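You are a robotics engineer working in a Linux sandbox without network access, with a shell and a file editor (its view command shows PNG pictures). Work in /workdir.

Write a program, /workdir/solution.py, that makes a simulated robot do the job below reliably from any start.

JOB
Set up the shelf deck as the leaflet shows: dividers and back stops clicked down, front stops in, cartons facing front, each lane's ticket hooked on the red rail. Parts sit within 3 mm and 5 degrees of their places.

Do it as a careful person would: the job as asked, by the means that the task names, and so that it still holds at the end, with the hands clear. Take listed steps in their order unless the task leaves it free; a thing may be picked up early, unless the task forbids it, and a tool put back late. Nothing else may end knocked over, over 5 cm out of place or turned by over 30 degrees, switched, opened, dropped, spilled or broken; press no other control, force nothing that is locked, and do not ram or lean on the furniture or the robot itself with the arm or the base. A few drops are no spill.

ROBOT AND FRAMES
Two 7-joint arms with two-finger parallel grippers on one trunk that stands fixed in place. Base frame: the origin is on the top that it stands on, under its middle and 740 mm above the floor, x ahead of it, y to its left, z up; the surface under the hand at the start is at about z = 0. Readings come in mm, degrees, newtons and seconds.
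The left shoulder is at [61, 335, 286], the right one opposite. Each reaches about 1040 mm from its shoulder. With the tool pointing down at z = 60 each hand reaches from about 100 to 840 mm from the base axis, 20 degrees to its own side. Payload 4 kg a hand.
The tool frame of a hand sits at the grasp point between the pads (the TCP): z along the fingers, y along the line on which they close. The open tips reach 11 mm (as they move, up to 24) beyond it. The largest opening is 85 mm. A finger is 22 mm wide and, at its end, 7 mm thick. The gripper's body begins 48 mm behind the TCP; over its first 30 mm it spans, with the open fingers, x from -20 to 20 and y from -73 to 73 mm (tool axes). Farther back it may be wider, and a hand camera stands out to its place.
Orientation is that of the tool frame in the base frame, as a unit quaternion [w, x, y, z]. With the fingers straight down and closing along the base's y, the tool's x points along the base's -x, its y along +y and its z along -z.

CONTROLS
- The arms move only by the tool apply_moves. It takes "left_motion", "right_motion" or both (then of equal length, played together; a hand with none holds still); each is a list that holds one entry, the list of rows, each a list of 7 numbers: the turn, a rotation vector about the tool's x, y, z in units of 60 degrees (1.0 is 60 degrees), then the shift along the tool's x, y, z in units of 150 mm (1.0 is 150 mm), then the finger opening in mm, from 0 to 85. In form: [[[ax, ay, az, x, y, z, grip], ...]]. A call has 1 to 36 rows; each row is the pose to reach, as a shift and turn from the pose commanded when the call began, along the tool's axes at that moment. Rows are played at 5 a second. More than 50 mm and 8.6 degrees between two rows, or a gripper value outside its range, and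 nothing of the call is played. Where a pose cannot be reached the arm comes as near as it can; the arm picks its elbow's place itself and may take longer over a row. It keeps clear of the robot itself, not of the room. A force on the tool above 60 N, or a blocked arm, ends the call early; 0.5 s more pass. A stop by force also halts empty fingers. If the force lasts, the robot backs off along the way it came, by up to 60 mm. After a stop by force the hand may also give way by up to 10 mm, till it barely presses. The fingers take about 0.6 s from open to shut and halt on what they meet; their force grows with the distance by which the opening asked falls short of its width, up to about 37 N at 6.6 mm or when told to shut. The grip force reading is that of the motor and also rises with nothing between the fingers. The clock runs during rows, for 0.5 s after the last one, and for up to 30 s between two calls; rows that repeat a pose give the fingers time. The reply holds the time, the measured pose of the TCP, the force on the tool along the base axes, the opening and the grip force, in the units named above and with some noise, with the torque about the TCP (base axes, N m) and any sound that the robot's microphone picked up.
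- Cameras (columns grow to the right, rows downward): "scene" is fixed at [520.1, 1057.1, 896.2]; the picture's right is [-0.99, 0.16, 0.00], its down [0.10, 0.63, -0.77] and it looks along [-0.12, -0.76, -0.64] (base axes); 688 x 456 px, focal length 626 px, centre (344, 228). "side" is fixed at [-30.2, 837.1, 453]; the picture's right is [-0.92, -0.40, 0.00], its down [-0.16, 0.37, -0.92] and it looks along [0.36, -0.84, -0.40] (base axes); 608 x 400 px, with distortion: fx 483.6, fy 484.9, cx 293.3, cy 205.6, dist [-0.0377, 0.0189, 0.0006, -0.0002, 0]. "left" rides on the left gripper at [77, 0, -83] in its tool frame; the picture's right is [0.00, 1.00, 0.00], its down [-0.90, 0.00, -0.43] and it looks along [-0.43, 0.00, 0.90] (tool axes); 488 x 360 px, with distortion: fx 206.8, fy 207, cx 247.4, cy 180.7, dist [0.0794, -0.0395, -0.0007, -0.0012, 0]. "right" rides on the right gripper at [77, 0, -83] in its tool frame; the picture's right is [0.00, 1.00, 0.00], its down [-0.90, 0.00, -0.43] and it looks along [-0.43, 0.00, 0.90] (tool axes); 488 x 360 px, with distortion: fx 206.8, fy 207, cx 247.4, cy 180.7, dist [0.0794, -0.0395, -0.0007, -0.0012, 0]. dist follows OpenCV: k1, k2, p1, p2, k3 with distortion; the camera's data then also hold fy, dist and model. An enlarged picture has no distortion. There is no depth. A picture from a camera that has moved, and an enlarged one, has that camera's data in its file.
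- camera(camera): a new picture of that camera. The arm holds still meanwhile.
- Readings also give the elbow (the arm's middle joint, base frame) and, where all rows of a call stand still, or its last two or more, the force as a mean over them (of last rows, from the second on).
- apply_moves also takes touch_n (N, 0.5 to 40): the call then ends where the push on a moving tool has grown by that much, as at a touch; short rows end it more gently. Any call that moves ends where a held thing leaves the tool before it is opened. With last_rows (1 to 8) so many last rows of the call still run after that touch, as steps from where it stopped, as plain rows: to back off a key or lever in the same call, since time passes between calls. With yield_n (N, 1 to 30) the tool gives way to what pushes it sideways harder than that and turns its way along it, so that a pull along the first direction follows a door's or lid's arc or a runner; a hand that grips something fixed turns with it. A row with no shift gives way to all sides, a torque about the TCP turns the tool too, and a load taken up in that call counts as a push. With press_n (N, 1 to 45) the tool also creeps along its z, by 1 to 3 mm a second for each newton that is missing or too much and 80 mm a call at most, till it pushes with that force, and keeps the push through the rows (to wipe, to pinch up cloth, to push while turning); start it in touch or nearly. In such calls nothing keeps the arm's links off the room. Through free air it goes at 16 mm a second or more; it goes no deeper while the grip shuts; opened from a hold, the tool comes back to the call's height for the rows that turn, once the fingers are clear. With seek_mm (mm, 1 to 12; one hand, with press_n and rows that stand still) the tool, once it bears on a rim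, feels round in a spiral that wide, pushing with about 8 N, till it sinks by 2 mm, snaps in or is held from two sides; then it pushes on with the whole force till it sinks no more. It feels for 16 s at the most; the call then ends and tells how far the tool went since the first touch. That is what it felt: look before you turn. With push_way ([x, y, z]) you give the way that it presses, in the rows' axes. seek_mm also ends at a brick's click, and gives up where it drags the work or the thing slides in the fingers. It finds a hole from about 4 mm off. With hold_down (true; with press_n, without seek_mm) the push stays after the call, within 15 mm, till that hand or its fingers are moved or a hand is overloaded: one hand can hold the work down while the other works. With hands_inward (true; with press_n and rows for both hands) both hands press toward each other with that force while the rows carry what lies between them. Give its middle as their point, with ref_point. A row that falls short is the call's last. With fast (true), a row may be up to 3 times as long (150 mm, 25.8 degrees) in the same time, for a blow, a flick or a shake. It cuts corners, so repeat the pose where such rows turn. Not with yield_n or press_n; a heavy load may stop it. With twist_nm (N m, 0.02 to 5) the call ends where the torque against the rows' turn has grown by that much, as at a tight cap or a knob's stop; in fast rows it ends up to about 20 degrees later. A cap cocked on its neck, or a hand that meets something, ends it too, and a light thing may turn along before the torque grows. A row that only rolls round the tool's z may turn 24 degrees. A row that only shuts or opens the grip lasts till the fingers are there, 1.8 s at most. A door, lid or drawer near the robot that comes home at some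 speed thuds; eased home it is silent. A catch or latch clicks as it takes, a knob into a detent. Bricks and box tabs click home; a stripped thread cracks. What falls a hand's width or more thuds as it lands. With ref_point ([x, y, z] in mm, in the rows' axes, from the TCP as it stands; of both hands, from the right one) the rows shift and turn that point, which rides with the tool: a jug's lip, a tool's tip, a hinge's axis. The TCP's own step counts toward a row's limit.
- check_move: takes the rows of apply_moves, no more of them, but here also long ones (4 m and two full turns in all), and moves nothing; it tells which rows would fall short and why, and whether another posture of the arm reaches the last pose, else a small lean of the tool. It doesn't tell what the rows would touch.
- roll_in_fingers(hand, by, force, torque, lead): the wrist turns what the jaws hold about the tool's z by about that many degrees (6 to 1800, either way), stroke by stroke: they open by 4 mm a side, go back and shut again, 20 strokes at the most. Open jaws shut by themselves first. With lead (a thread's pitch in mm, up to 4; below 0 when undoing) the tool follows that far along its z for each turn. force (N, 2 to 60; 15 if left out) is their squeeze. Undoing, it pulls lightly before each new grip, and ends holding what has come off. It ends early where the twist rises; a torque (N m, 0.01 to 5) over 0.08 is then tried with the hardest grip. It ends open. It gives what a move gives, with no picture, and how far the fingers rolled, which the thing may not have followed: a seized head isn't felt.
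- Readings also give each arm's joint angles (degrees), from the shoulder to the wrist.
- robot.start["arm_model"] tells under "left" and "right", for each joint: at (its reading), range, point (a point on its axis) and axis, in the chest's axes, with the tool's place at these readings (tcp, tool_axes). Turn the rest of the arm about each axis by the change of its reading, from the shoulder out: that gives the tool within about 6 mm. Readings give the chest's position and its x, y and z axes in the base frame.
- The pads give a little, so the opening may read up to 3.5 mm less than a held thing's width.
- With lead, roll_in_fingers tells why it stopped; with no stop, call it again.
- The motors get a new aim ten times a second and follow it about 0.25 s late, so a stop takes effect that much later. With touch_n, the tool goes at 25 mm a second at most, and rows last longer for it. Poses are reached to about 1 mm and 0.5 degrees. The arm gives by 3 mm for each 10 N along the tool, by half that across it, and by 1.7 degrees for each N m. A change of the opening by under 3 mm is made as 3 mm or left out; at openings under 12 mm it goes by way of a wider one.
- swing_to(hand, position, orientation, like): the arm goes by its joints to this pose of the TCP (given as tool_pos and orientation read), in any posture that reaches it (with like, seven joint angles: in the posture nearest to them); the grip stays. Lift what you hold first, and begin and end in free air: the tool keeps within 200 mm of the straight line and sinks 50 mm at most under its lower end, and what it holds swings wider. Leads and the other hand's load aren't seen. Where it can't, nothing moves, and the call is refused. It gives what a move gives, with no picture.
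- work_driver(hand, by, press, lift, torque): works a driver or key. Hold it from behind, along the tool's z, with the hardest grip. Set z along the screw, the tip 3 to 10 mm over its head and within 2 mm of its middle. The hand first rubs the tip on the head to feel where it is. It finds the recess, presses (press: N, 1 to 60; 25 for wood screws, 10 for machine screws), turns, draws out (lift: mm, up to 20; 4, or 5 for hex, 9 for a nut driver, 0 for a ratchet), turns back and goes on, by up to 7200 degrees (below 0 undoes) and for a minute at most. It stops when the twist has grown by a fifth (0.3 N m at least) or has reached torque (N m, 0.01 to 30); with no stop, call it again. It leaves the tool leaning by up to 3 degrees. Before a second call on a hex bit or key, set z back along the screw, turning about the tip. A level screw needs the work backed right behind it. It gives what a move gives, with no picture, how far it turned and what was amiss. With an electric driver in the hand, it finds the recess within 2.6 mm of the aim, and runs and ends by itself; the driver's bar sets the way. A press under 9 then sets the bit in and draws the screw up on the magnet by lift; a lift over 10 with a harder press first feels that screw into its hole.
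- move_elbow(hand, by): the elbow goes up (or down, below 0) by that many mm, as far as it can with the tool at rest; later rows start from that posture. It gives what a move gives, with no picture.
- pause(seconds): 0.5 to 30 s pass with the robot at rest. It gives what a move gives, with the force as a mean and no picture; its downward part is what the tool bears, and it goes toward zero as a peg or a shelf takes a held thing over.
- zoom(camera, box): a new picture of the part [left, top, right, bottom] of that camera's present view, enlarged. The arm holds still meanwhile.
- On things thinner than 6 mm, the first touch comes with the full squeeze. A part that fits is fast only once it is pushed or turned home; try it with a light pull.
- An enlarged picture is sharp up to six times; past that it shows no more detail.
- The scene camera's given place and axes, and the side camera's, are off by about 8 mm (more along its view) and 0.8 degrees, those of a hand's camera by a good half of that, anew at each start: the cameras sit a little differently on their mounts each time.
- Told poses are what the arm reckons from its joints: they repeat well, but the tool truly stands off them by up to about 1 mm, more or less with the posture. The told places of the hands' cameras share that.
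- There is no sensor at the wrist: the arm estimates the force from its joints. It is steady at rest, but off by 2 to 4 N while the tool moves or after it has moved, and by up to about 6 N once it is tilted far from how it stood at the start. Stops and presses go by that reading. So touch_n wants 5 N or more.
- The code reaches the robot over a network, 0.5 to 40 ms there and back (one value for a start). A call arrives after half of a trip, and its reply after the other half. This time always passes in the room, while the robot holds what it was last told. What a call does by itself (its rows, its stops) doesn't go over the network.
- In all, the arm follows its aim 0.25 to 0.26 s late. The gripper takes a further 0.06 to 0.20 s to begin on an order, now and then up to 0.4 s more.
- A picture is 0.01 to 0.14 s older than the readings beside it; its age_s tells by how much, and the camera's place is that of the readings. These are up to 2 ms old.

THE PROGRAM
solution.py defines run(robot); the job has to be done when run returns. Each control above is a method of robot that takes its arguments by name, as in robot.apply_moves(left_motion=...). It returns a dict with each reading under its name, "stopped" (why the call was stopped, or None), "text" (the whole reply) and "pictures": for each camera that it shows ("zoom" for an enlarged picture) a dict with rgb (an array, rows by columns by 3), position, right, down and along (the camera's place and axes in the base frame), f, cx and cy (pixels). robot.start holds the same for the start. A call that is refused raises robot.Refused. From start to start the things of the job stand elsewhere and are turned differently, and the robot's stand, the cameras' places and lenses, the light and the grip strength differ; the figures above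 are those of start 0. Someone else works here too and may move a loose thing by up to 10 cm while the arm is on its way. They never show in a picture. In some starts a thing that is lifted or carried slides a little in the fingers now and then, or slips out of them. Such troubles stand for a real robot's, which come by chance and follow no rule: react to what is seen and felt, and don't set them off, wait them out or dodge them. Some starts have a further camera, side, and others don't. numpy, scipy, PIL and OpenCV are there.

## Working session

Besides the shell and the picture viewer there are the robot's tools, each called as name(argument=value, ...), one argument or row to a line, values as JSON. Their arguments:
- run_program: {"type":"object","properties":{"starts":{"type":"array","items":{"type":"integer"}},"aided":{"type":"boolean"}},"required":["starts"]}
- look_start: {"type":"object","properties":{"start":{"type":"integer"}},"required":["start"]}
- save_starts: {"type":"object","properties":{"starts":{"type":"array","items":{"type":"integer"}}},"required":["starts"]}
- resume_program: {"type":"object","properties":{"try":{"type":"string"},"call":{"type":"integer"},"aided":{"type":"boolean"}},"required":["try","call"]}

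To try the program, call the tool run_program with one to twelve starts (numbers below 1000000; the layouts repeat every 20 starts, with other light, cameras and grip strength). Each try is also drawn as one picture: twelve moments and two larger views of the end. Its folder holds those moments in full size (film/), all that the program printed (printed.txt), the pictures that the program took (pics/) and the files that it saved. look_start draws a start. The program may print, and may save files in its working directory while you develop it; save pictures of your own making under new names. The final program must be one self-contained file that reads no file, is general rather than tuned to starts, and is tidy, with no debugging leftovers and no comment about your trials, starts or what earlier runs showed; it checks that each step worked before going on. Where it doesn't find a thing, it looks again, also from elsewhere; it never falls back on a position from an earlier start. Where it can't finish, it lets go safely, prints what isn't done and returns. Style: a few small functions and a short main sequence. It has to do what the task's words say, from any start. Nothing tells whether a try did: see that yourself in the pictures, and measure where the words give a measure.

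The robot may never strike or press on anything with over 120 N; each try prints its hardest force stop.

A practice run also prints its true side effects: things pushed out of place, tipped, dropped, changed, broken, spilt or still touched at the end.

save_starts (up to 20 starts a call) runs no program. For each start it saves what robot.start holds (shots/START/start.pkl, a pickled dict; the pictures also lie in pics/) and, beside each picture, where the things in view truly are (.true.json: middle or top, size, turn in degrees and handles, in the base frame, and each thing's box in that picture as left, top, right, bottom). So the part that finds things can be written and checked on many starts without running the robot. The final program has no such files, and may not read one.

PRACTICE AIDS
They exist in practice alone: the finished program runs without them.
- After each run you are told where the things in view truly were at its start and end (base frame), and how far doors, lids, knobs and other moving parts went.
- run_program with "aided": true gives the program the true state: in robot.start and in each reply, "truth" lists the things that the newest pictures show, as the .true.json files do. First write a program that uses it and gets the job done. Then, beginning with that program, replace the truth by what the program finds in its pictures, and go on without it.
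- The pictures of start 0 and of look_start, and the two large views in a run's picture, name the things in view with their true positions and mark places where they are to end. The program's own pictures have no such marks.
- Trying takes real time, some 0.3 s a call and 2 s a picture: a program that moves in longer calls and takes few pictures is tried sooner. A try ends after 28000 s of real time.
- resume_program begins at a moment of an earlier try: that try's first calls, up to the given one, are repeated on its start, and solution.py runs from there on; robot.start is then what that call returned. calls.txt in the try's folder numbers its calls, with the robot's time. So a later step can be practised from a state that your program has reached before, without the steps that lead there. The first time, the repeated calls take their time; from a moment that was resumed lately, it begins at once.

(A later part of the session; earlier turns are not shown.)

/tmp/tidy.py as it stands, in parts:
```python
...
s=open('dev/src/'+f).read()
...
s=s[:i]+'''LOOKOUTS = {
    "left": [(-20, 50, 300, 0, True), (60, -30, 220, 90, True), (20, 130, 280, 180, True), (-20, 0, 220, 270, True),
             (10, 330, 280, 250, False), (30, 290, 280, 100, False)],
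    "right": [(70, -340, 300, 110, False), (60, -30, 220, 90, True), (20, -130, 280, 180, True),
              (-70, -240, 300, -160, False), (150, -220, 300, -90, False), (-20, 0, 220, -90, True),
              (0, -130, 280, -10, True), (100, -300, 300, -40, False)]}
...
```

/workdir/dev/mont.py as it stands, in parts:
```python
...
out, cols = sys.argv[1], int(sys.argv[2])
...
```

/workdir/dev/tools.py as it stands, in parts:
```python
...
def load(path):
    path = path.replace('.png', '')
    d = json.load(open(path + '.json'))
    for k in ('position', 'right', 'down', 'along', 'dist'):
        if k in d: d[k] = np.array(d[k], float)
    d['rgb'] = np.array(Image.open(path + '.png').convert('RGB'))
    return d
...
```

run_program(
  starts=[112,113,114,115,116,117,118,119,120,121,122,123],
)

```text
start 112: the program ran to its end; ended at 1343 s after 881 calls; force stops 0; side effects: none; picture: runs/040_start112/film.png
truly, at the start (base frame, mm): front stop middle [334.0, -102.0, 28.0], turned -101.0 degrees; serum carton middle [417.0, -321.0, 50.0], turned -79.0 degrees; serum carton middle [561.0, -202.0, 50.0], turned -123.0 degrees; price ticket middle [181.0, -189.0, 39.0], turned -113.0 degrees; front stop middle [319.0, -178.0, 28.0], turned -101.0 degrees; serum carton middle [410.0, -97.0, 50.0], turned -71.0 degrees; serum carton middle [475.0, -277.0, 50.0], turned -94.0 degrees; price ticket middle [150.0, -261.0, 39.0], turned -113.0 degrees; front stop middle [304.0, -255.0, 28.0], turned -101.0 degrees; serum carton middle [416.0, -186.0, 50.0], turned -70.0 degrees; serum carton middle [489.0, -87.0, 50.0], turned -62.0 degrees; price ticket middle [212.0, -118.0, 39.0], turned -113.0 degrees; lane divider middle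 [304.0, 234.0, 29.0], turned -78.0 degrees; lane divider middle [314.0, 307.0, 29.0], turned -92.0 degrees; lane divider middle [287.0, 355.0, 29.0], turned -96.0 degrees; lane divider middle [318.0, 424.0, 29.0], turned -93.0 degrees
truly, at the end (base frame, mm): front stop middle [291.0, 7.0, 45.0], turned -90.0 degrees; serum carton middle [311.0, 134.0, 84.0], turned -90.0 degrees; serum carton middle [347.0, 135.0, 84.0], turned -90.0 degrees; price ticket middle [269.0, 133.0, 43.0], turned -90.0 degrees; front stop middle [291.0, 134.0, 45.0], turned -90.0 degrees; serum carton middle [347.0, 71.0, 84.0], turned -90.0 degrees; serum carton middle [311.0, 72.0, 84.0], turned -90.0 degrees; price ticket middle [269.0, 69.0, 43.0], turned -90.0 degrees; front stop middle [291.0, 70.0, 45.0], turned -90.0 degrees; serum carton middle [312.0, 6.0, 84.0], turned -90.0 degrees; serum carton middle [347.0, 7.0, 84.0], turned -90.0 degrees; price ticket middle [269.0, 6.0, 43.0], turned -90.0 degrees; lane divider middle [353.0, 102.0, 63.0], turned -90.0 degrees; lane divider middle [353.0, 166.0, 63.0], turned -90.0 degrees; lane divider middle [353.0, -26.0, 63.0], turned -90.0 degrees; lane divider middle [353.0, 38.0, 63.0], turned -90.0 degrees

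start 113: the program ran to its end; ended at 1121 s after 702 calls; force stops 0; side effects: none; picture: runs/040_start113/film.png
truly, at the start (base frame, mm): front stop middle [313.0, -142.0, 28.0], turned -88.0 degrees; serum carton middle [411.0, -324.0, 50.0], turned -120.0 degrees; serum carton middle [577.0, -177.0, 50.0], turned -71.0 degrees; price ticket middle [215.0, -216.0, 39.0], turned -94.0 degrees; front stop middle [316.0, -220.0, 28.0], turned -88.0 degrees; serum carton middle [428.0, -96.0, 50.0], turned -95.0 degrees; serum carton middle [494.0, -211.0, 50.0], turned -80.0 degrees; price ticket middle [208.0, -293.0, 39.0], turned -94.0 degrees; front stop middle [319.0, -298.0, 28.0], turned -88.0 degrees; serum carton middle [391.0, -186.0, 50.0], turned -94.0 degrees; serum carton middle [485.0, -115.0, 50.0], turned -89.0 degrees; price ticket middle [221.0, -138.0, 39.0], turned -94.0 degrees; lane divider middle [215.0, 247.0, 29.0], turned -79.0 degrees; lane divider middle [333.0, 313.0, 29.0], turned -89.0 degrees; lane divider middle [285.0, 359.0, 29.0], turned -89.0 degrees; lane divider middle [298.0, 409.0, 29.0], turned -84.0 degrees
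truly, at the end (base frame, mm): front stop middle [291.0, 134.0, 45.0], turned -90.0 degrees; serum carton middle [311.0, 133.0, 84.0], turned -90.0 degrees; serum carton middle [347.0, 134.0, 84.0], turned -90.0 degrees; price ticket middle [269.0, 132.0, 43.0], turned -90.0 degrees; front stop middle [291.0, 7.0, 45.0], turned -90.0 degrees; serum carton middle [346.0, 70.0, 84.0], turned -90.0 degrees; serum carton middle [310.0, 70.0, 84.0], turned -91.0 degrees; price ticket middle [269.0, 69.0, 43.0], turned -90.0 degrees; front stop middle [291.0, 70.0, 45.0], turned 90.0 degrees; serum carton middle [310.0, 6.0, 84.0], turned -90.0 degrees; serum carton middle [346.0, 7.0, 84.0], turned -90.0 degrees; price ticket middle [269.0, 5.0, 43.0], turned -90.0 degrees; lane divider middle [353.0, -26.0, 63.0], turned -90.0 degrees; lane divider middle [353.0, 166.0, 63.0], turned -90.0 degrees; lane divider middle [353.0, 38.0, 63.0], turned -90.0 degrees; lane divider middle [353.0, 102.0, 63.0], turned -90.0 degrees

start 114: the program ran to its end; ended at 2320 s after 1525 calls; force stops 0; side effects: none; picture: runs/040_start114/film.png
truly, at the start (base frame, mm): front stop middle [201.0, -33.0, 28.0], turned -87.0 degrees; serum carton middle [369.0, -193.0, 50.0], turned -88.0 degrees; serum carton middle [493.0, 1.0, 50.0], turned -93.0 degrees; price ticket middle [113.0, -95.0, 39.0], turned -86.0 degrees; front stop middle [204.0, -111.0, 28.0], turned -87.0 degrees; serum carton middle [290.0, -6.0, 50.0], turned -106.0 degrees; serum carton middle [521.0, -156.0, 50.0], turned -91.0 degrees; price ticket middle [118.0, -173.0, 39.0], turned -86.0 degrees; front stop middle [208.0, -189.0, 28.0], turned -87.0 degrees; serum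 carton middle [274.0, -85.0, 50.0], turned -77.0 degrees; serum carton middle [350.0, -91.0, 50.0], turned -67.0 degrees; price ticket middle [107.0, -18.0, 39.0], turned -86.0 degrees; lane divider middle [241.0, 336.0, 29.0], turned -84.0 degrees; lane divider middle [283.0, 401.0, 29.0], turned -83.0 degrees; lane divider middle [252.0, 450.0, 29.0], turned -89.0 degrees; lane divider middle [229.0, 532.0, 29.0], turned -84.0 degrees
truly, at the end (base frame, mm): front stop middle [241.0, 234.0, 45.0], turned -90.0 degrees; serum carton middle [261.0, 233.0, 84.0], turned -90.0 degrees; serum carton middle [296.0, 235.0, 84.0], turned -90.0 degrees; price ticket middle [218.0, 233.0, 43.0], turned -90.0 degrees; front stop middle [241.0, 107.0, 45.0], turned -90.0 degrees; serum carton middle [296.0, 171.0, 84.0], turned -90.0 degrees; serum carton middle [260.0, 171.0, 84.0], turned -89.0 degrees; price ticket middle [219.0, 170.0, 43.0], turned -90.0 degrees; front stop middle [241.0, 170.0, 45.0], turned -90.0 degrees; serum carton middle [261.0, 106.0, 84.0], turned -90.0 degrees; serum carton middle [297.0, 105.0, 84.0], turned -90.0 degrees; price ticket middle [218.0, 106.0, 43.0], turned -90.0 degrees; lane divider middle [303.0, 138.0, 63.0], turned -90.0 degrees; lane divider middle [303.0, 266.0, 63.0], turned -90.0 degrees; lane divider middle [303.0, 202.0, 63.0], turned -90.0 degrees; lane divider middle [303.0, 74.0, 63.0], turned -90.0 degrees

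start 115: the program ran to its end; ended at 1230 s after 781 calls; force stops 0; side effects: none; picture: runs/040_start115/film.png
truly, at the start (base frame, mm): front stop middle [279.0, -37.0, 28.0], turned -96.0 degrees; serum carton middle [358.0, -206.0, 50.0], turned -96.0 degrees; serum carton middle [574.0, -107.0, 50.0], turned -127.0 degrees; price ticket middle [141.0, 13.0, 39.0], turned -121.0 degrees; front stop middle [271.0, -115.0, 28.0], turned -96.0 degrees; serum carton middle [349.0, -36.0, 50.0], turned -76.0 degrees; serum carton middle [489.0, -177.0, 50.0], turned -91.0 degrees; price ticket middle [100.0, -54.0, 39.0], turned -121.0 degrees; front stop middle [262.0, -193.0, 28.0], turned -96.0 degrees; serum carton middle [419.0, -34.0, 50.0], turned -60.0 degrees; serum carton middle [505.0, -61.0, 50.0], turned -103.0 degrees; price ticket middle [181.0, 80.0, 39.0], turned -121.0 degrees; lane divider middle [242.0, 322.0, 29.0], turned -95.0 degrees; lane divider middle [330.0, 373.0, 29.0], turned -93.0 degrees; lane divider middle [171.0, 440.0, 29.0], turned -97.0 degrees; lane divider middle [265.0, 518.0, 29.0], turned -76.0 degrees
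truly, at the end (base frame, mm): front stop middle [291.0, 106.0, 45.0], turned -90.0 degrees; serum carton middle [311.0, 234.0, 84.0], turned -90.0 degrees; serum carton middle [346.0, 235.0, 84.0], turned -91.0 degrees; price ticket middle [268.0, 233.0, 43.0], turned -90.0 degrees; front stop middle [291.0, 234.0, 45.0], turned -90.0 degrees; serum carton middle [311.0, 172.0, 84.0], turned -90.0 degrees; serum carton middle [346.0, 171.0, 84.0], turned -91.0 degrees; price ticket middle [269.0, 170.0, 43.0], turned -90.0 degrees; front stop middle [291.0, 170.0, 45.0], turned -90.0 degrees; serum carton middle [348.0, 106.0, 84.0], turned -90.0 degrees; serum carton middle [311.0, 106.0, 84.0], turned -90.0 degrees; price ticket middle [269.0, 106.0, 43.0], turned -90.0 degrees; lane divider middle [353.0, 138.0, 63.0], turned -90.0 degrees; lane divider middle [353.0, 266.0, 63.0], turned -90.0 degrees; lane divider middle [353.0, 74.0, 63.0], turned -90.0 degrees; lane divider middle [353.0, 202.0, 63.0], turned -90.0 degrees

start 116: the program ran to its end; ended at 1082 s after 672 calls; force stops 0; side effects: none; picture: runs/040_start116/film.png
truly, at the start (base frame, mm): front stop middle [299.0, -119.0, 28.0], turned -91.0 degrees; serum carton middle [372.0, -328.0, 50.0], turned -120.0 degrees; serum carton middle [563.0, -206.0, 50.0], turned -61.0 degrees; price ticket middle [188.0, -197.0, 39.0], turned -66.0 degrees; front stop middle [298.0, -197.0, 28.0], turned -91.0 degrees; serum carton middle [396.0, -99.0, 50.0], turned -104.0 degrees; serum carton middle [596.0, -285.0, 50.0], turned -94.0 degrees; price ticket middle [220.0, -268.0, 39.0], turned -66.0 degrees; front stop middle [298.0, -275.0, 28.0], turned -91.0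 degrees; serum carton middle [489.0, -213.0, 50.0], turned -77.0 degrees; serum carton middle [402.0, -185.0, 50.0], turned -74.0 degrees; price ticket middle [157.0, -125.0, 39.0], turned -66.0 degrees; lane divider middle [325.0, 237.0, 29.0], turned -112.0 degrees; lane divider middle [339.0, 310.0, 29.0], turned -90.0 degrees; lane divider middle [276.0, 356.0, 29.0], turned -97.0 degrees; lane divider middle [309.0, 436.0, 29.0], turned -69.0 degrees
truly, at the end (base frame, mm): front stop middle [290.0, 133.0, 45.0], turned -90.0 degrees; serum carton middle [346.0, 134.0, 84.0], turned -90.0 degrees; serum carton middle [310.0, 135.0, 84.0], turned -90.0 degrees; price ticket middle [268.0, 134.0, 43.0], turned -90.0 degrees; front stop middle [291.0, 70.0, 45.0], turned -90.0 degrees; serum carton middle [346.0, 70.0, 84.0], turned -90.0 degrees; serum carton middle [311.0, 71.0, 84.0], turned -90.0 degrees; price ticket middle [268.0, 71.0, 43.0], turned -90.0 degrees; front stop middle [291.0, 6.0, 45.0], turned -90.0 degrees; serum carton middle [346.0, 7.0, 84.0], turned -90.0 degrees; serum carton middle [310.0, 7.0, 84.0], turned -90.0 degrees; price ticket middle [268.0, 6.0, 43.0], turned -90.0 degrees; lane divider middle [352.0, 166.0, 63.0], turned -90.0 degrees; lane divider middle [353.0, 38.0, 63.0], turned -90.0 degrees; lane divider middle [353.0, 102.0, 63.0], turned -90.0 degrees; lane divider middle [353.0, -26.0, 63.0], turned -90.0 degrees

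start 117: the program ran to its end; ended at 1413 s after 909 calls; force stops 0; side effects: none; picture: runs/040_start117/film.png
truly, at the start (base frame, mm): front stop middle [295.0, -151.0, 28.0], turned -96.0 degrees; serum carton middle [406.0, -329.0, 50.0], turned -78.0 degrees; serum carton middle [554.0, -177.0, 50.0], turned -91.0 degrees; price ticket middle [153.0, -145.0, 39.0], turned -119.0 degrees; front stop middle [287.0, -229.0, 28.0], turned -96.0 degrees; serum carton middle [401.0, -116.0, 50.0], turned -119.0 degrees; serum carton middle [495.0, -313.0, 50.0], turned -84.0 degrees; price ticket middle [116.0, -214.0, 39.0], turned -119.0 degrees; front stop middle [278.0, -306.0, 28.0], turned -96.0 degrees; serum carton middle [419.0, -247.0, 50.0], turned -104.0 degrees; serum carton middle [479.0, -140.0, 50.0], turned -56.0 degrees; price ticket middle [190.0, -77.0, 39.0], turned -119.0 degrees; lane divider middle [343.0, 253.0, 29.0], turned -96.0 degrees; lane divider middle [296.0, 307.0, 29.0], turned -89.0 degrees; lane divider middle [293.0, 349.0, 29.0], turned -86.0 degrees; lane divider middle [273.0, 402.0, 29.0], turned -85.0 degrees
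truly, at the end (base frame, mm): front stop middle [291.0, 134.0, 45.0], turned -90.0 degrees; serum carton middle [310.0, 134.0, 84.0], turned -90.0 degrees; serum carton middle [347.0, 134.0, 84.0], turned -90.0 degrees; price ticket middle [269.0, 134.0, 43.0], turned -90.0 degrees; front stop middle [291.0, 70.0, 45.0], turned -90.0 degrees; serum carton middle [347.0, 69.0, 84.0], turned -90.0 degrees; serum carton middle [311.0, 71.0, 84.0], turned -90.0 degrees; price ticket middle [269.0, 69.0, 43.0], turned -90.0 degrees; front stop middle [291.0, 6.0, 45.0], turned -90.0 degrees; serum carton middle [311.0, 6.0, 84.0], turned -89.0 degrees; serum carton middle [346.0, 6.0, 84.0], turned -89.0 degrees; price ticket middle [269.0, 5.0, 43.0], turned -90.0 degrees; lane divider middle [353.0, 166.0, 63.0], turned -90.0 degrees; lane divider middle [353.0, 102.0, 63.0], turned -90.0 degrees; lane divider middle [353.0, 38.0, 63.0], turned -90.0 degrees; lane divider middle [353.0, -26.0, 63.0], turned -90.0 degrees

start 118: the program ran to its end; ended at 1122 s after 687 calls; force stops 0; side effects: none; picture: runs/040_start118/film.png
truly, at the start (base frame, mm): front stop middle [290.0, -121.0, 28.0], turned -109.0 degrees; serum carton middle [379.0, -290.0, 50.0], turned -99.0 degrees; serum carton middle [531.0, -88.0, 50.0], turned -127.0 degrees; price ticket middle [116.0, -54.0, 39.0], turned -84.0 degrees; front stop middle [264.0, -194.0, 28.0], turned -109.0 degrees; serum carton middle [371.0, -62.0, 50.0], turned -79.0 degrees; serum carton middle [429.0, -211.0, 50.0], turned -116.0 degrees; price ticket middle [124.0, -132.0, 39.0], turned -84.0 degrees; front stop middle [239.0, -268.0, 28.0], turned -109.0 degrees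; serum carton middle [365.0, -161.0, 50.0], turned -86.0 degrees; serum carton middle [539.0, 2.0, 50.0], turned -92.0 degrees; price ticket middle [107.0, 24.0, 39.0], turned -84.0 degrees; lane divider middle [203.0, 273.0, 29.0], turned -86.0 degrees; lane divider middle [269.0, 345.0, 29.0], turned -95.0 degrees; lane divider middle [221.0, 391.0, 29.0], turned -83.0 degrees; lane divider middle [245.0, 455.0, 29.0], turned -109.0 degrees
truly, at the end (base frame, mm): front stop middle [241.0, 185.0, 45.0], turned -90.0 degrees; serum carton middle [261.0, 185.0, 84.0], turned -89.0 degrees; serum carton middle [296.0, 184.0, 84.0], turned -90.0 degrees; price ticket middle [219.0, 184.0, 43.0], turned -90.0 degrees; front stop middle [241.0, 120.0, 45.0], turned -90.0 degrees; serum carton middle [296.0, 121.0, 84.0], turned -90.0 degrees; serum carton middle [262.0, 121.0, 84.0], turned -89.0 degrees; price ticket middle [219.0, 120.0, 43.0], turned -90.0 degrees; front stop middle [241.0, 56.0, 45.0], turned -90.0 degrees; serum carton middle [297.0, 56.0, 84.0], turned -90.0 degrees; serum carton middle [261.0, 56.0, 84.0], turned -90.0 degrees; price ticket middle [219.0, 56.0, 43.0], turned -90.0 degrees; lane divider middle [303.0, 24.0, 63.0], turned -90.0 degrees; lane divider middle [303.0, 216.0, 63.0], turned -90.0 degrees; lane divider middle [303.0, 88.0, 63.0], turned -90.0 degrees; lane divider middle [303.0, 152.0, 63.0], turned -90.0 degrees

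start 119: the program ran to its end; ended at 1099 s after 698 calls; force stops 0; side effects: none; picture: runs/040_start119/film.png
truly, at the start (base frame, mm): front stop middle [295.0, -105.0, 28.0], turned -88.0 degrees; serum carton middle [433.0, -292.0, 50.0], turned -90.0 degrees; serum carton middle [490.0, -195.0, 50.0], turned -117.0 degrees; price ticket middle [225.0, -230.0, 39.0], turned -92.0 degrees; front stop middle [298.0, -183.0, 28.0], turned -88.0 degrees; serum carton middle [498.0, -26.0, 50.0], turned -99.0 degrees; serum carton middle [559.0, -277.0, 50.0], turned -101.0 degrees; price ticket middle [222.0, -308.0, 39.0], turned -92.0 degrees; front stop middle [301.0, -261.0, 28.0], turned -88.0 degrees; serum carton middle [412.0, -194.0, 50.0], turned -71.0 degrees; serum carton middle [482.0, -114.0, 50.0], turned -98.0 degrees; price ticket middle [228.0, -152.0, 39.0], turned -92.0 degrees; lane divider middle [306.0, 218.0, 29.0], turned -93.0 degrees; lane divider middle [245.0, 291.0, 29.0], turned -88.0 degrees; lane divider middle [283.0, 357.0, 29.0], turned -86.0 degrees; lane divider middle [334.0, 421.0, 29.0], turned -67.0 degrees
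truly, at the end (base frame, mm): front stop middle [291.0, 134.0, 45.0], turned -90.0 degrees; serum carton middle [347.0, 134.0, 84.0], turned -90.0 degrees; serum carton middle [311.0, 133.0, 84.0], turned -90.0 degrees; price ticket middle [269.0, 133.0, 43.0], turned -90.0 degrees; front stop middle [290.0, 70.0, 45.0], turned -90.0 degrees; serum carton middle [347.0, 70.0, 84.0], turned -90.0 degrees; serum carton middle [311.0, 69.0, 84.0], turned -92.0 degrees; price ticket middle [268.0, 69.0, 43.0], turned -90.0 degrees; front stop middle [291.0, 6.0, 45.0], turned 90.0 degrees; serum carton middle [347.0, 6.0, 84.0], turned -90.0 degrees; serum carton middle [310.0, 6.0, 84.0], turned -90.0 degrees; price ticket middle [269.0, 7.0, 43.0], turned -90.0 degrees; lane divider middle [353.0, -26.0, 63.0], turned -90.0 degrees; lane divider middle [353.0, 38.0, 63.0], turned -90.0 degrees; lane divider middle [353.0, 102.0, 63.0], turned -90.0 degrees; lane divider middle [353.0, 166.0, 63.0], turned -90.0 degrees

start 120: the program ran to its end; ended at 1114 s after 699 calls; force stops 0; side effects: none; picture: runs/040_start120/film.png
truly, at the start (base frame, mm): front stop middle [304.0, -169.0, 28.0], turned -76.0 degrees; serum carton middle [538.0, -181.0, 50.0], turned -91.0 degrees; serum carton middle [613.0, -150.0, 50.0], turned -68.0 degrees; price ticket middle [199.0, -210.0, 39.0], turned -103.0 degrees; front stop middle [323.0, -244.0, 28.0], turned -76.0 degrees; serum carton middle [431.0, -123.0, 50.0], turned -97.0 degrees; serum carton middle [561.0, -275.0, 50.0], turned -96.0 degrees; price ticket middle [181.0, -286.0, 39.0], turned -103.0 degrees; front stop middle [343.0, -320.0, 28.0], turned -76.0 degrees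; serum carton middle [415.0, -251.0, 50.0], turned -73.0 degrees; serum carton middle [498.0, -48.0, 50.0], turned -72.0 degrees; price ticket middle [217.0, -134.0, 39.0], turned -103.0 degrees; lane divider middle [229.0, 238.0, 29.0], turned -106.0 degrees; lane divider middle [223.0, 304.0, 29.0], turned -94.0 degrees; lane divider middle [310.0, 345.0, 29.0], turned -90.0 degrees; lane divider middle [267.0, 406.0, 29.0], turned -107.0 degrees
truly, at the end (base frame, mm): front stop middle [291.0, 134.0, 45.0], turned 90.0 degrees; serum carton middle [347.0, 135.0, 84.0], turned -90.0 degrees; serum carton middle [311.0, 134.0, 84.0], turned -90.0 degrees; price ticket middle [269.0, 134.0, 43.0], turned -90.0 degrees; serum carton middle [347.0, 70.0, 84.0], turned -90.0 degrees; serum carton middle [311.0, 70.0, 84.0], turned -90.0 degrees; price ticket middle [268.0, 70.0, 43.0], turned -90.0 degrees; serum carton middle [348.0, 6.0, 84.0], turned -90.0 degrees; serum carton middle [312.0, 6.0, 84.0], turned -89.0 degrees; price ticket middle [269.0, 7.0, 43.0], turned -90.0 degrees; lane divider middle [353.0, 38.0, 63.0], turned -90.0 degrees; lane divider middle [353.0, -26.0, 63.0], turned -90.0 degrees; lane divider middle [353.0, 166.0, 63.0], turned -90.0 degrees; lane divider middle [353.0, 102.0, 63.0], turned -90.0 degrees; back stop middle [386.0, 134.0, 71.0], turned -90.0 degrees; back stop middle [386.0, 70.0, 71.0], turned -90.0 degrees

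start 121: the program ran to its end; ended at 1228 s after 785 calls; force stops 0; side effects: none; picture: runs/040_start121/film.png
truly, at the start (base frame, mm): front stop middle [225.0, -63.0, 28.0], turned -58.0 degrees; serum carton middle [406.0, -243.0, 50.0], turned -102.0 degrees; serum carton middle [566.0, -106.0, 50.0], turned -111.0 degrees; price ticket middle [131.0, -68.0, 39.0], turned -89.0 degrees; front stop middle [266.0, -129.0, 28.0], turned -58.0 degrees; serum carton middle [413.0, 6.0, 50.0], turned -93.0 degrees; serum carton middle [470.0, -204.0, 50.0], turned -68.0 degrees; price ticket middle [133.0, -146.0, 39.0], turned -89.0 degrees; front stop middle [307.0, -195.0, 28.0], turned -58.0 degrees; serum carton middle [406.0, -81.0, 50.0], turned -73.0 degrees; serum carton middle [485.0, 11.0, 50.0], turned -91.0 degrees; price ticket middle [129.0, 10.0, 39.0], turned -89.0 degrees; lane divider middle [274.0, 327.0, 29.0], turned -81.0 degrees; lane divider middle [258.0, 390.0, 29.0], turned -94.0 degrees; lane divider middle [304.0, 448.0, 29.0], turned -99.0 degrees; lane divider middle [300.0, 517.0, 29.0], turned -84.0 degrees
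truly, at the end (base frame, mm): front stop middle [290.0, 234.0, 45.0], turned -90.0 degrees; serum carton middle [311.0, 234.0, 84.0], turned -91.0 degrees; serum carton middle [347.0, 234.0, 84.0], turned -90.0 degrees; price ticket middle [269.0, 234.0, 43.0], turned -90.0 degrees; front stop middle [291.0, 170.0, 45.0], turned -90.0 degrees; serum carton middle [311.0, 169.0, 84.0], turned -91.0 degrees; serum carton middle [347.0, 169.0, 84.0], turned -90.0 degrees; price ticket middle [269.0, 170.0, 43.0], turned -90.0 degrees; front stop middle [291.0, 106.0, 45.0], turned 90.0 degrees; serum carton middle [311.0, 106.0, 84.0], turned -90.0 degrees; serum carton middle [347.0, 106.0, 84.0], turned -90.0 degrees; price ticket middle [269.0, 106.0, 43.0], turned -90.0 degrees; lane divider middle [353.0, 138.0, 63.0], turned -90.0 degrees; lane divider middle [353.0, 74.0, 63.0], turned -90.0 degrees; lane divider middle [353.0, 202.0, 63.0], turned -90.0 degrees; lane divider middle [353.0, 266.0, 63.0], turned -90.0 degrees

start 122: the program ran to its end; ended at 1061 s after 673 calls; force stops 0; side effects: none; picture: runs/040_start122/film.png
truly, at the start (base frame, mm): front stop middle [292.0, -139.0, 28.0], turned -82.0 degrees; serum carton middle [380.0, -343.0, 50.0], turned -80.0 degrees; serum carton middle [598.0, -152.0, 50.0], turned -119.0 degrees; price ticket middle [175.0, -136.0, 39.0], turned -101.0 degrees; front stop middle [303.0, -217.0, 28.0], turned -82.0 degrees; serum carton middle [403.0, -123.0, 50.0], turned -103.0 degrees; serum carton middle [586.0, -256.0, 50.0], turned -82.0 degrees; price ticket middle [159.0, -212.0, 39.0], turned -101.0 degrees; front stop middle [313.0, -294.0, 28.0], turned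 -82.0 degrees; serum carton middle [501.0, -212.0, 50.0], turned -66.0 degrees; serum carton middle [516.0, -64.0, 50.0], turned -95.0 degrees; price ticket middle [190.0, -60.0, 39.0], turned -101.0 degrees; lane divider middle [222.0, 251.0, 29.0], turned -82.0 degrees; lane divider middle [284.0, 302.0, 29.0], turned -89.0 degrees; lane divider middle [281.0, 352.0, 29.0], turned -80.0 degrees; lane divider middle [306.0, 435.0, 29.0], turned -99.0 degrees
truly, at the end (base frame, mm): front stop middle [291.0, 134.0, 45.0], turned -90.0 degrees; serum carton middle [311.0, 134.0, 84.0], turned -90.0 degrees; serum carton middle [346.0, 135.0, 84.0], turned -90.0 degrees; price ticket middle [268.0, 134.0, 43.0], turned -90.0 degrees; front stop middle [290.0, 71.0, 45.0], turned 90.0 degrees; serum carton middle [347.0, 69.0, 84.0], turned -90.0 degrees; serum carton middle [310.0, 71.0, 84.0], turned -90.0 degrees; price ticket middle [269.0, 70.0, 43.0], turned -90.0 degrees; front stop middle [291.0, 6.0, 45.0], turned 90.0 degrees; serum carton middle [347.0, 6.0, 84.0], turned -90.0 degrees; serum carton middle [311.0, 7.0, 84.0], turned -90.0 degrees; price ticket middle [269.0, 6.0, 43.0], turned -90.0 degrees; lane divider middle [353.0, -26.0, 63.0], turned -90.0 degrees; lane divider middle [353.0, 102.0, 63.0], turned -90.0 degrees; lane divider middle [353.0, 38.0, 63.0], turned -90.0 degrees; lane divider middle [353.0, 166.0, 63.0], turned -90.0 degrees

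start 123: the program ran to its end; ended at 1387 s after 905 calls; force stops 0; side effects: none; picture: runs/040_start123/film.png
truly, at the start (base frame, mm): front stop middle [229.0, -130.0, 28.0], turned -105.0 degrees; serum carton middle [362.0, -313.0, 50.0], turned -59.0 degrees; serum carton middle [552.0, -134.0, 50.0], turned -99.0 degrees; price ticket middle [104.0, -125.0, 39.0], turned -84.0 degrees; front stop middle [208.0, -205.0, 28.0], turned -105.0 degrees; serum carton middle [315.0, -116.0, 50.0], turned -102.0 degrees; serum carton middle [530.0, -266.0, 50.0], turned -129.0 degrees; price ticket middle [113.0, -202.0, 39.0], turned -84.0 degrees; front stop middle [187.0, -280.0, 28.0], turned -105.0 degrees; serum carton middle [320.0, -196.0, 50.0], turned -121.0 degrees; serum carton middle [394.0, -123.0, 50.0], turned -116.0 degrees; price ticket middle [96.0, -47.0, 39.0], turned -84.0 degrees; lane divider middle [254.0, 213.0, 29.0], turned -91.0 degrees; lane divider middle [174.0, 258.0, 29.0], turned -93.0 degrees; lane divider middle [247.0, 323.0, 29.0], turned -81.0 degrees; lane divider middle [252.0, 403.0, 29.0], turned -98.0 degrees
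truly, at the end (base frame, mm): front stop middle [241.0, 134.0, 45.0], turned -90.0 degrees; serum carton middle [261.0, 134.0, 84.0], turned -90.0 degrees; serum carton middle [297.0, 134.0, 84.0], turned -90.0 degrees; price ticket middle [219.0, 134.0, 43.0], turned -90.0 degrees; front stop middle [241.0, 70.0, 45.0], turned -90.0 degrees; serum carton middle [297.0, 70.0, 84.0], turned -90.0 degrees; serum carton middle [259.0, 71.0, 84.0], turned -90.0 degrees; price ticket middle [218.0, 70.0, 43.0], turned -90.0 degrees; front stop middle [241.0, 6.0, 45.0], turned -90.0 degrees; serum carton middle [261.0, 6.0, 84.0], turned -90.0 degrees; serum carton middle [297.0, 6.0, 84.0], turned -90.0 degrees; price ticket middle [219.0, 6.0, 43.0], turned -90.0 degrees; lane divider middle [303.0, 166.0, 63.0], turned -90.0 degrees; lane divider middle [303.0, -26.0, 63.0], turned -90.0 degrees; lane divider middle [303.0, 38.0, 63.0], turned -90.0 degrees; lane divider middle [303.0, 102.0, 63.0], turned -90.0 degrees
```

```bash
cd /workdir; cmp solution.py dev/final_040.py && echo same; for s in $(seq 112 123); do d=runs/040_start$s; echo "== $s printed: $(wc -c < $d/printed.txt) $(cat $d/printed.txt | head -3)"; done; ls runs/040_start114 runs/040_start114/film; ls runs/040_start114/pics | tail -4; head -5 runs/040_start114/calls.txt; awk '{print $4}' runs/040_start114/calls.txt | sort | uniq -c; cat dev/mont.py
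```

```text
same
== 112 printed: 0 
== 113 printed: 0 
== 114 printed: 0 
== 115 printed: 0 
== 116 printed: 0 
== 117 printed: 0 
== 118 printed: 0 
== 119 printed: 0 
== 120 printed: 0 
== 121 printed: 0 
== 122 printed: 0 
== 123 printed: 0 
runs/040_start114:
calls.txt
film
film.png
pics
printed.txt
solution.py

runs/040_start114/film:
00_0s.png
01_51s.png
02_117s.png
03_205s.png
04_317s.png
05_530s.png
06_769s.png
07_1064s.png
08_1314s.png
09_1624s.png
10_1897s.png
11_2320s.png
998_zoom.json
998_zoom.png
999_zoom.json
999_zoom.png
1 7.2 s swing_to
2 14.0 s swing_to
3 14.1 s check_move
4 19.8 s apply_moves
5 19.8 s camera
    521 apply_moves
    155 camera
    470 check_move
     48 swing_to
    331 zoom
import sys
from PIL import Image
# usage: mont.py out cols [rot180] files...
out, cols = sys.argv[1], int(sys.argv[2])
files = sys.argv[3:]
rot = False; sc = 1
while files[0].startswith('-'):
    if files[0] == '-r': rot = True
    if files[0].startswith('-s'): sc = float(files[0][2:])
    files = files[1:]
ims = [Image.open(f).convert('RGB') for f in files]
if rot: ims = [i.rotate(180) for i in ims]
if sc != 1: ims = [i.resize((int(i.width*sc), int(i.height*sc)), Image.LANCZOS) for i in ims]
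w = max(i.width for i in ims); h = max(i.height for i in ims)
W = Image.new('RGB', (w*cols, h*((len(ims)+cols-1)//cols)))
for k, i in enumerate(ims): W.paste(i, ((k % cols)*w, (k//cols)*h))
W.save(out)
```

View /workdir/runs/040_start114/film.png

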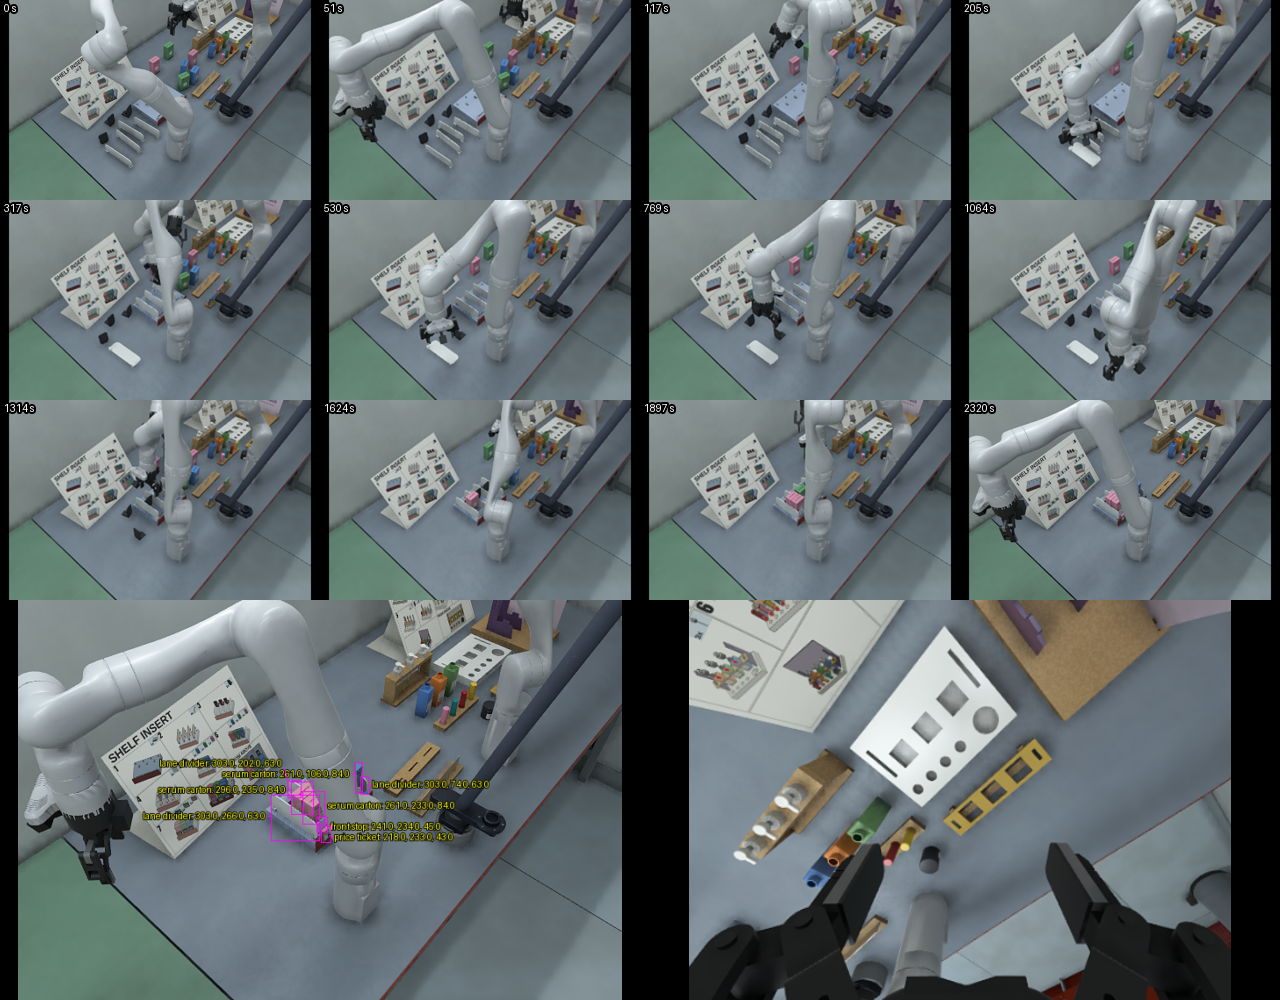

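```bash
cd /workdir; cat > dev/endviews.py <<'E'
import sys,glob,os,subprocess
run=sys.argv[1]; out=[]
for d in sorted(glob.glob(f'runs/{run}_start*'),key=lambda s:int(s.split('start')[1])):
    pics=sorted(glob.glob(d+'/pics/*_zoom.png'),key=lambda f:int(os.path.basename(f).split('_')[0]))
    out.append(pics[int(sys.argv[2])])
subprocess.run(['python3','dev/mont.py',sys.argv[3],'3']+out)
E
python3 dev/endviews.py 040 -3 /tmp/end.png; python3 - <<'E'
import glob,os,json
run='040_start114'
L=[l.split() for l in open(f'/workdir/runs/{run}/calls.txt') if l[0].isdigit()]
pics=sorted([f for f in glob.glob(f'/workdir/runs/{run}/pics/*.png') if not os.path.basename(f).startswith('000')],key=lambda f:int(os.path.basename(f).split('_')[0]))
calls=[l for l in L if l[-1] in('zoom','camera')]
last=None
for l,p in zip(calls,pics):
    if 110<float(l[1])<1200 and l[-1]=='zoom':
        j=json.load(open(p[:-3]+'json')); 
        print(f"{l[0]}@{float(l[1]):.0f}:{os.path.basename(p).split('_')[0]}({j['position'][0]:.0f},{j['position'][1]:.0f},{j['position'][2]:.0f})",end=' ')
E
```

```text
68@117:082(310,179,385) 73@123:088(326,542,215) 85@139:102(294,417,301) 89@142:106(361,531,301) 93@144:110(296,644,301) 97@147:115(163,645,301) 101@150:119(98,531,301) 114@179:134(227,370,279) 118@181:138(339,432,278) 122@184:142(338,560,279) 126@186:146(228,624,279) 130@189:151(116,560,278) 135@210:157(380,412,214) 144@228:168(395,266,190) 145@228:169(354,-29,251) 146@230:170(395,266,190) 147@230:171(354,-29,251) 158@252:183(392,270,217) 159@252:184(354,-29,251) 160@254:185(392,270,217) 161@255:186(354,-29,251) 166@258:192(348,451,215) 175@273:202(396,200,190) 176@273:203(452,-58,251) 177@276:204(396,200,190) 178@276:205(452,-58,251) 187@288:215(396,202,215) 188@288:216(452,-58,251) 189@291:217(396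,202,215) 190@291:218(452,-58,251) 195@293:223(354,347,199) 209@317:239(407,137,173) 210@317:240(450,-121,250) 211@321:241(407,137,173) 212@321:242(451,-121,250) 221@333:251(407,138,198) 222@333:252(451,-121,250) 223@337:253(407,138,198) 224@337:255(451,-121,250) 229@342:260(367,611,215) 238@359:270(334,399,186) 239@359:271(294,84,236) 248@372:280(176,266,302) 257@382:290(309,265,301) 261@385:294(374,380,302) 265@388:298(308,493,301) 269@390:302(178,494,301) 276@416:310(242,258,294) 280@418:314(347,320,295) 284@421:318(347,439,295) 288@424:322(244,500,295) 292@426:326(139,439,295) 312@463:347(294,417,301) 316@465:351(360,531,302) 320@468:356(295,646,301) 324@470:360(163,645,301) 328@473:364(97,531,301) 344@503:381(240,368,278) 348@506:385(352,433,278) 352@509:389(352,561,279) 356@511:393(242,623,279) 360@514:397(131,562,279) 373@540:411(389,582,300) 377@542:415(455,696,302) 381@545:419(388,809,301) 385@547:423(259,810,302) 389@550:427(192,697,302) 402@579:441(241,368,278) 406@582:445(352,432,280) 410@584:449(352,560,280) 414@587:453(242,624,278) 418@590:457(131,560,279) 431@618:471(310,542,296) 435@621:475(424,605,296) 439@623:479(422,732,297) 443@626:483(312,797,296) 447@629:487(201,733,296) 460@659:501(258,253,300) 464@662:505(389,253,301) 468@664:509(455,367,302) 472@667:513(389,480,302) 476@670:517(258,481,301) 480@694:522(242,369,279) 484@696:526(351,432,279) 488@699:530(352,560,278) 492@701:534(243,624,279) 496@704:538(131,560,278) 509@734:552(352,417,301) 513@737:556(484,417,301) 517@739:560(550,532,301) 521@742:564(485,645,302) 525@744:568(353,645,301) 529@769:573(241,368,279) 533@771:577(353,432,278) 537@774:581(352,558,279) 541@776:585(242,623,280) 545@779:589(131,560,279) 549@803:593(200,582,301) 553@806:597(265,697,302) 557@808:601(200,809,301) 561@811:606(68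,809,302) 565@814:610(3,696,301) 578@845:623(240,370,278) 582@847:627(352,433,280) 586@850:631(352,560,278) 590@853:635(241,624,279) 594@855:640(132,562,280) 598@877:644(225,605,299) 602@880:648(225,734,300) 606@883:652(115,797,301) 610@885:656(5,734,300) 614@888:660(3,605,299) 630@914:677(264,367,301) 634@916:681(201,480,301) 638@921:685(244,177,239) 642@924:689(353,366,239) 646@927:693(243,557,240) 650@952:697(240,368,279) 654@954:702(352,433,279) 658@957:706(351,560,279) 662@959:710(241,624,279) 666@962:714(131,561,278) 673@989:721(53,98,304) 677@992:725(164,161,305) 686@1004:734(164,162,305) 703@1027:752(50,13,246) 707@1030:756(238,120,246) 714@1054:763(104,417,301) 718@1056:767(170,532,302) 722@1059:771(105,645,301) 726@1061:775(-27,646,302) 730@1064:780(-92,530,302) 746@1092:796(240,369,280) 750@1095:800(352,432,278) 754@1097:804(351,561,279) 758@1100:808(242,624,279) 762@1103:812(130,561,278) 766@1123:817(387,515,229) 776@1140:827(175,384,302) 780@1143:831(306,382,302) 784@1146:835(372,496,301) 788@1148:839(306,610,302) 792@1151:843(176,612,301) 796@1175:847(242,369,278) 800@1177:851(352,434,278) 804@1180:855(352,561,280) 808@1183:860(241,625,280) 812@1185:864(132,562,278) 
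```

View /tmp/end.png

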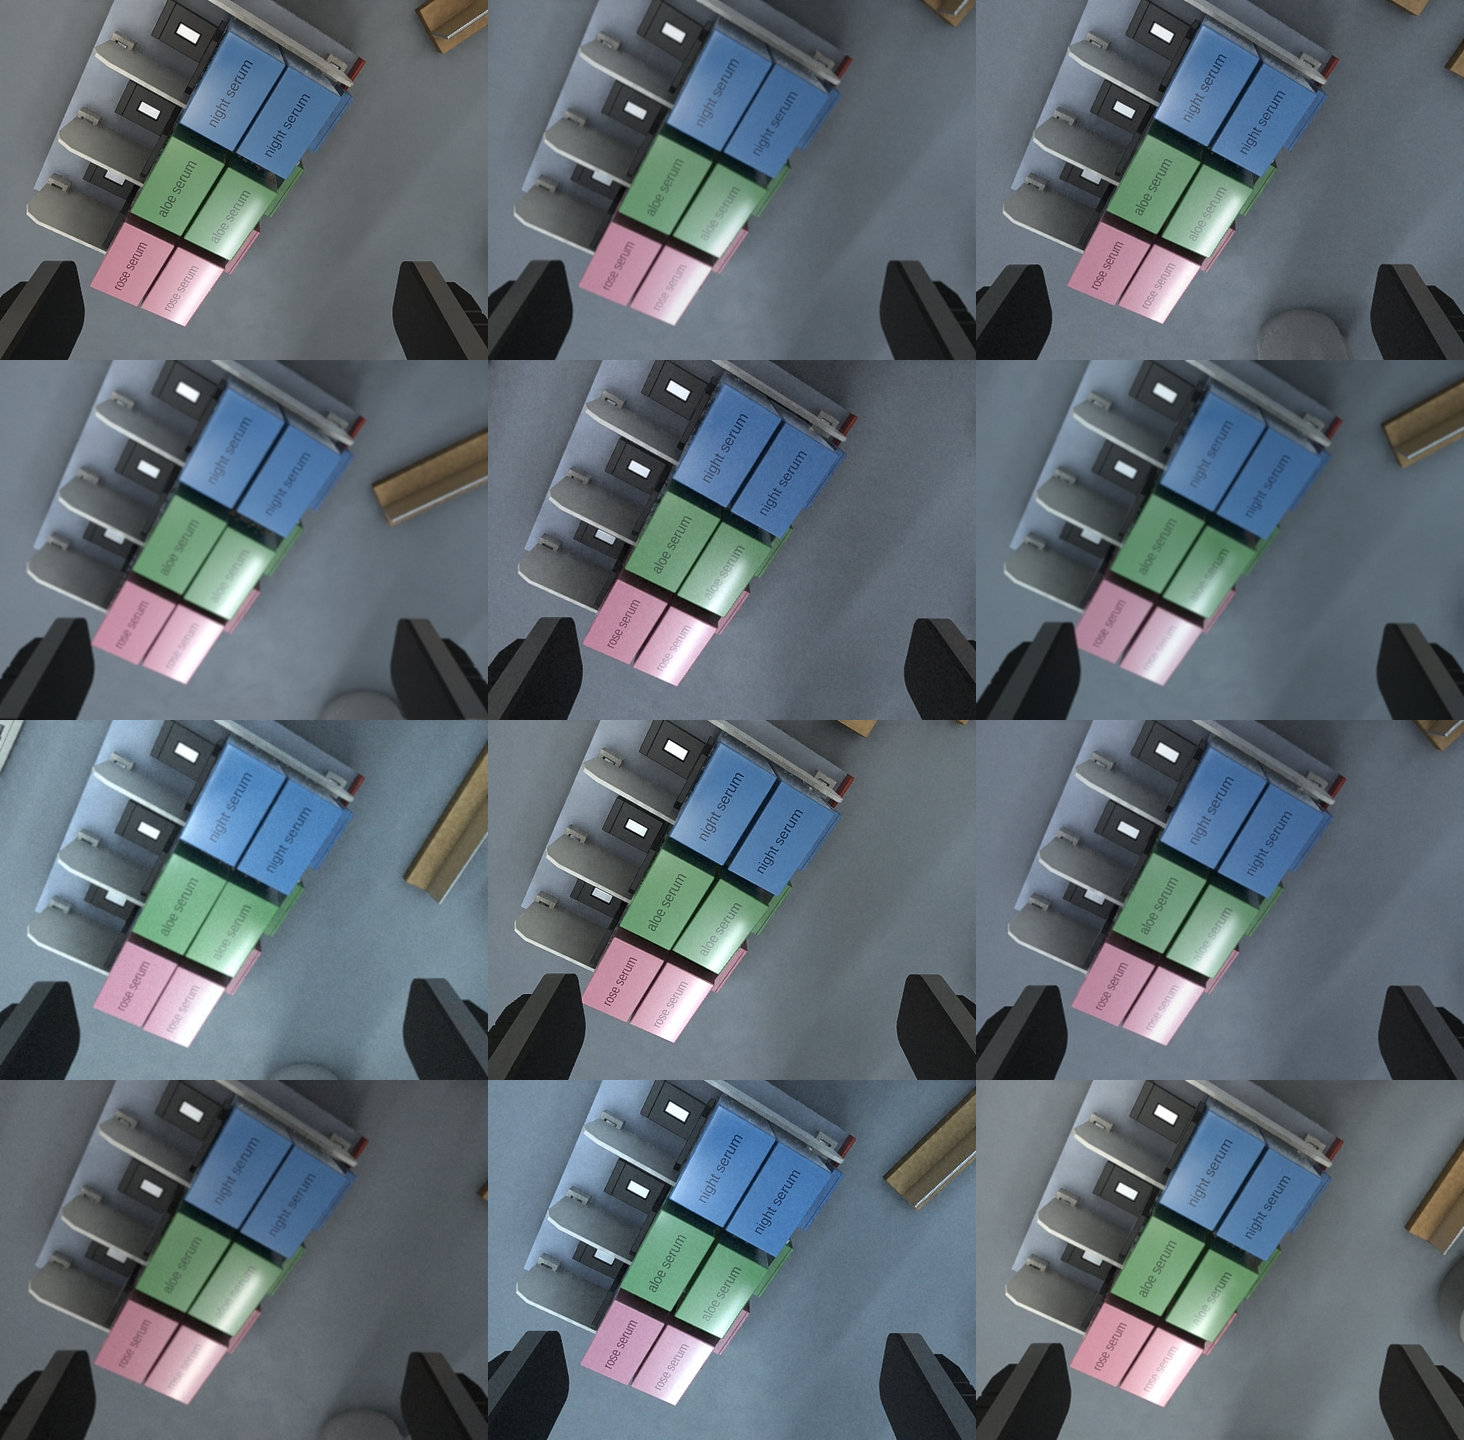

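```bash
cd /workdir; cat > dev/episodes.py <<'E'
import glob,os,json,sys
for d in sorted(glob.glob(f'runs/{sys.argv[1]}_start*'),key=lambda s:int(s.split('start')[1])):
    L=[l.split() for l in open(d+'/calls.txt') if l[0].isdigit()]
    pics=sorted([f for f in glob.glob(d+'/pics/*.png') if not os.path.basename(f).startswith('000')],key=lambda f:int(os.path.basename(f).split('_')[0]))
    calls=[l for l in L if l[-1] in('zoom','camera')]
    eps=[];prev=None;lone=0
    for i,(l,p) in enumerate(zip(calls,pics)):
        if l[-1]=='camera':
            if not eps or i-eps[-1][1]>2: eps.append([i,i])
            else: eps[-1][1]=i
    n=lambda i:os.path.basename(pics[i]).split('_')[0]
    print(d.split('/')[1],len(calls)==len(pics),[f"{float(calls[a][1]):.0f}-{float(calls[b][1]):.0f}s before:{n(a-1)} first:{n(a+1)} last:{n(b+1)}" for a,b in eps[1:-1] if float(calls[a][1])>100])
E
python3 dev/episodes.py 040; p=runs/040_start114/pics; python3 dev/mont.py /tmp/a.png 3 $p/088_zoom.png $p/102_zoom.png $p/138_zoom.png $p/260_zoom.png $p/270_zoom.png $p/271_zoom.png $p/385_zoom.png $p/817_zoom.png $p/851_zoom.png; ls runs/040_start120/pics/*_zoom.png | sort -t/ -k4 -n | tail -5 > /tmp/l; python3 dev/mont.py /tmp/b.png 3 $(cat /tmp/l)
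```

```text
040_start112 True ['1086-1134s before:739 first:763 last:809', '1170-1217s before:814 first:823 last:869']
040_start113 True []
040_start114 True ['139-189s before:088 first:102 last:151', '371-1102s before:271 first:280 last:812', '1140-1185s before:817 first:827 last:864', '1744-1787s before:1197 first:1214 last:1259', '2131-2175s before:1455 first:1469 last:1514']
040_start115 True ['697-748s before:499 first:516 last:559']
040_start116 True []
040_start117 True ['723-773s before:493 first:504 last:555', '1188-1250s before:827 first:836 last:892']
040_start118 True []
040_start119 True []
040_start120 True []
040_start121 True ['704-749s before:508 first:520 last:566']
040_start122 True []
040_start123 True ['696-748s before:506 first:519 last:570', '826-881s before:602 first:615 last:666', '965-1007s before:681 first:712 last:748']
```

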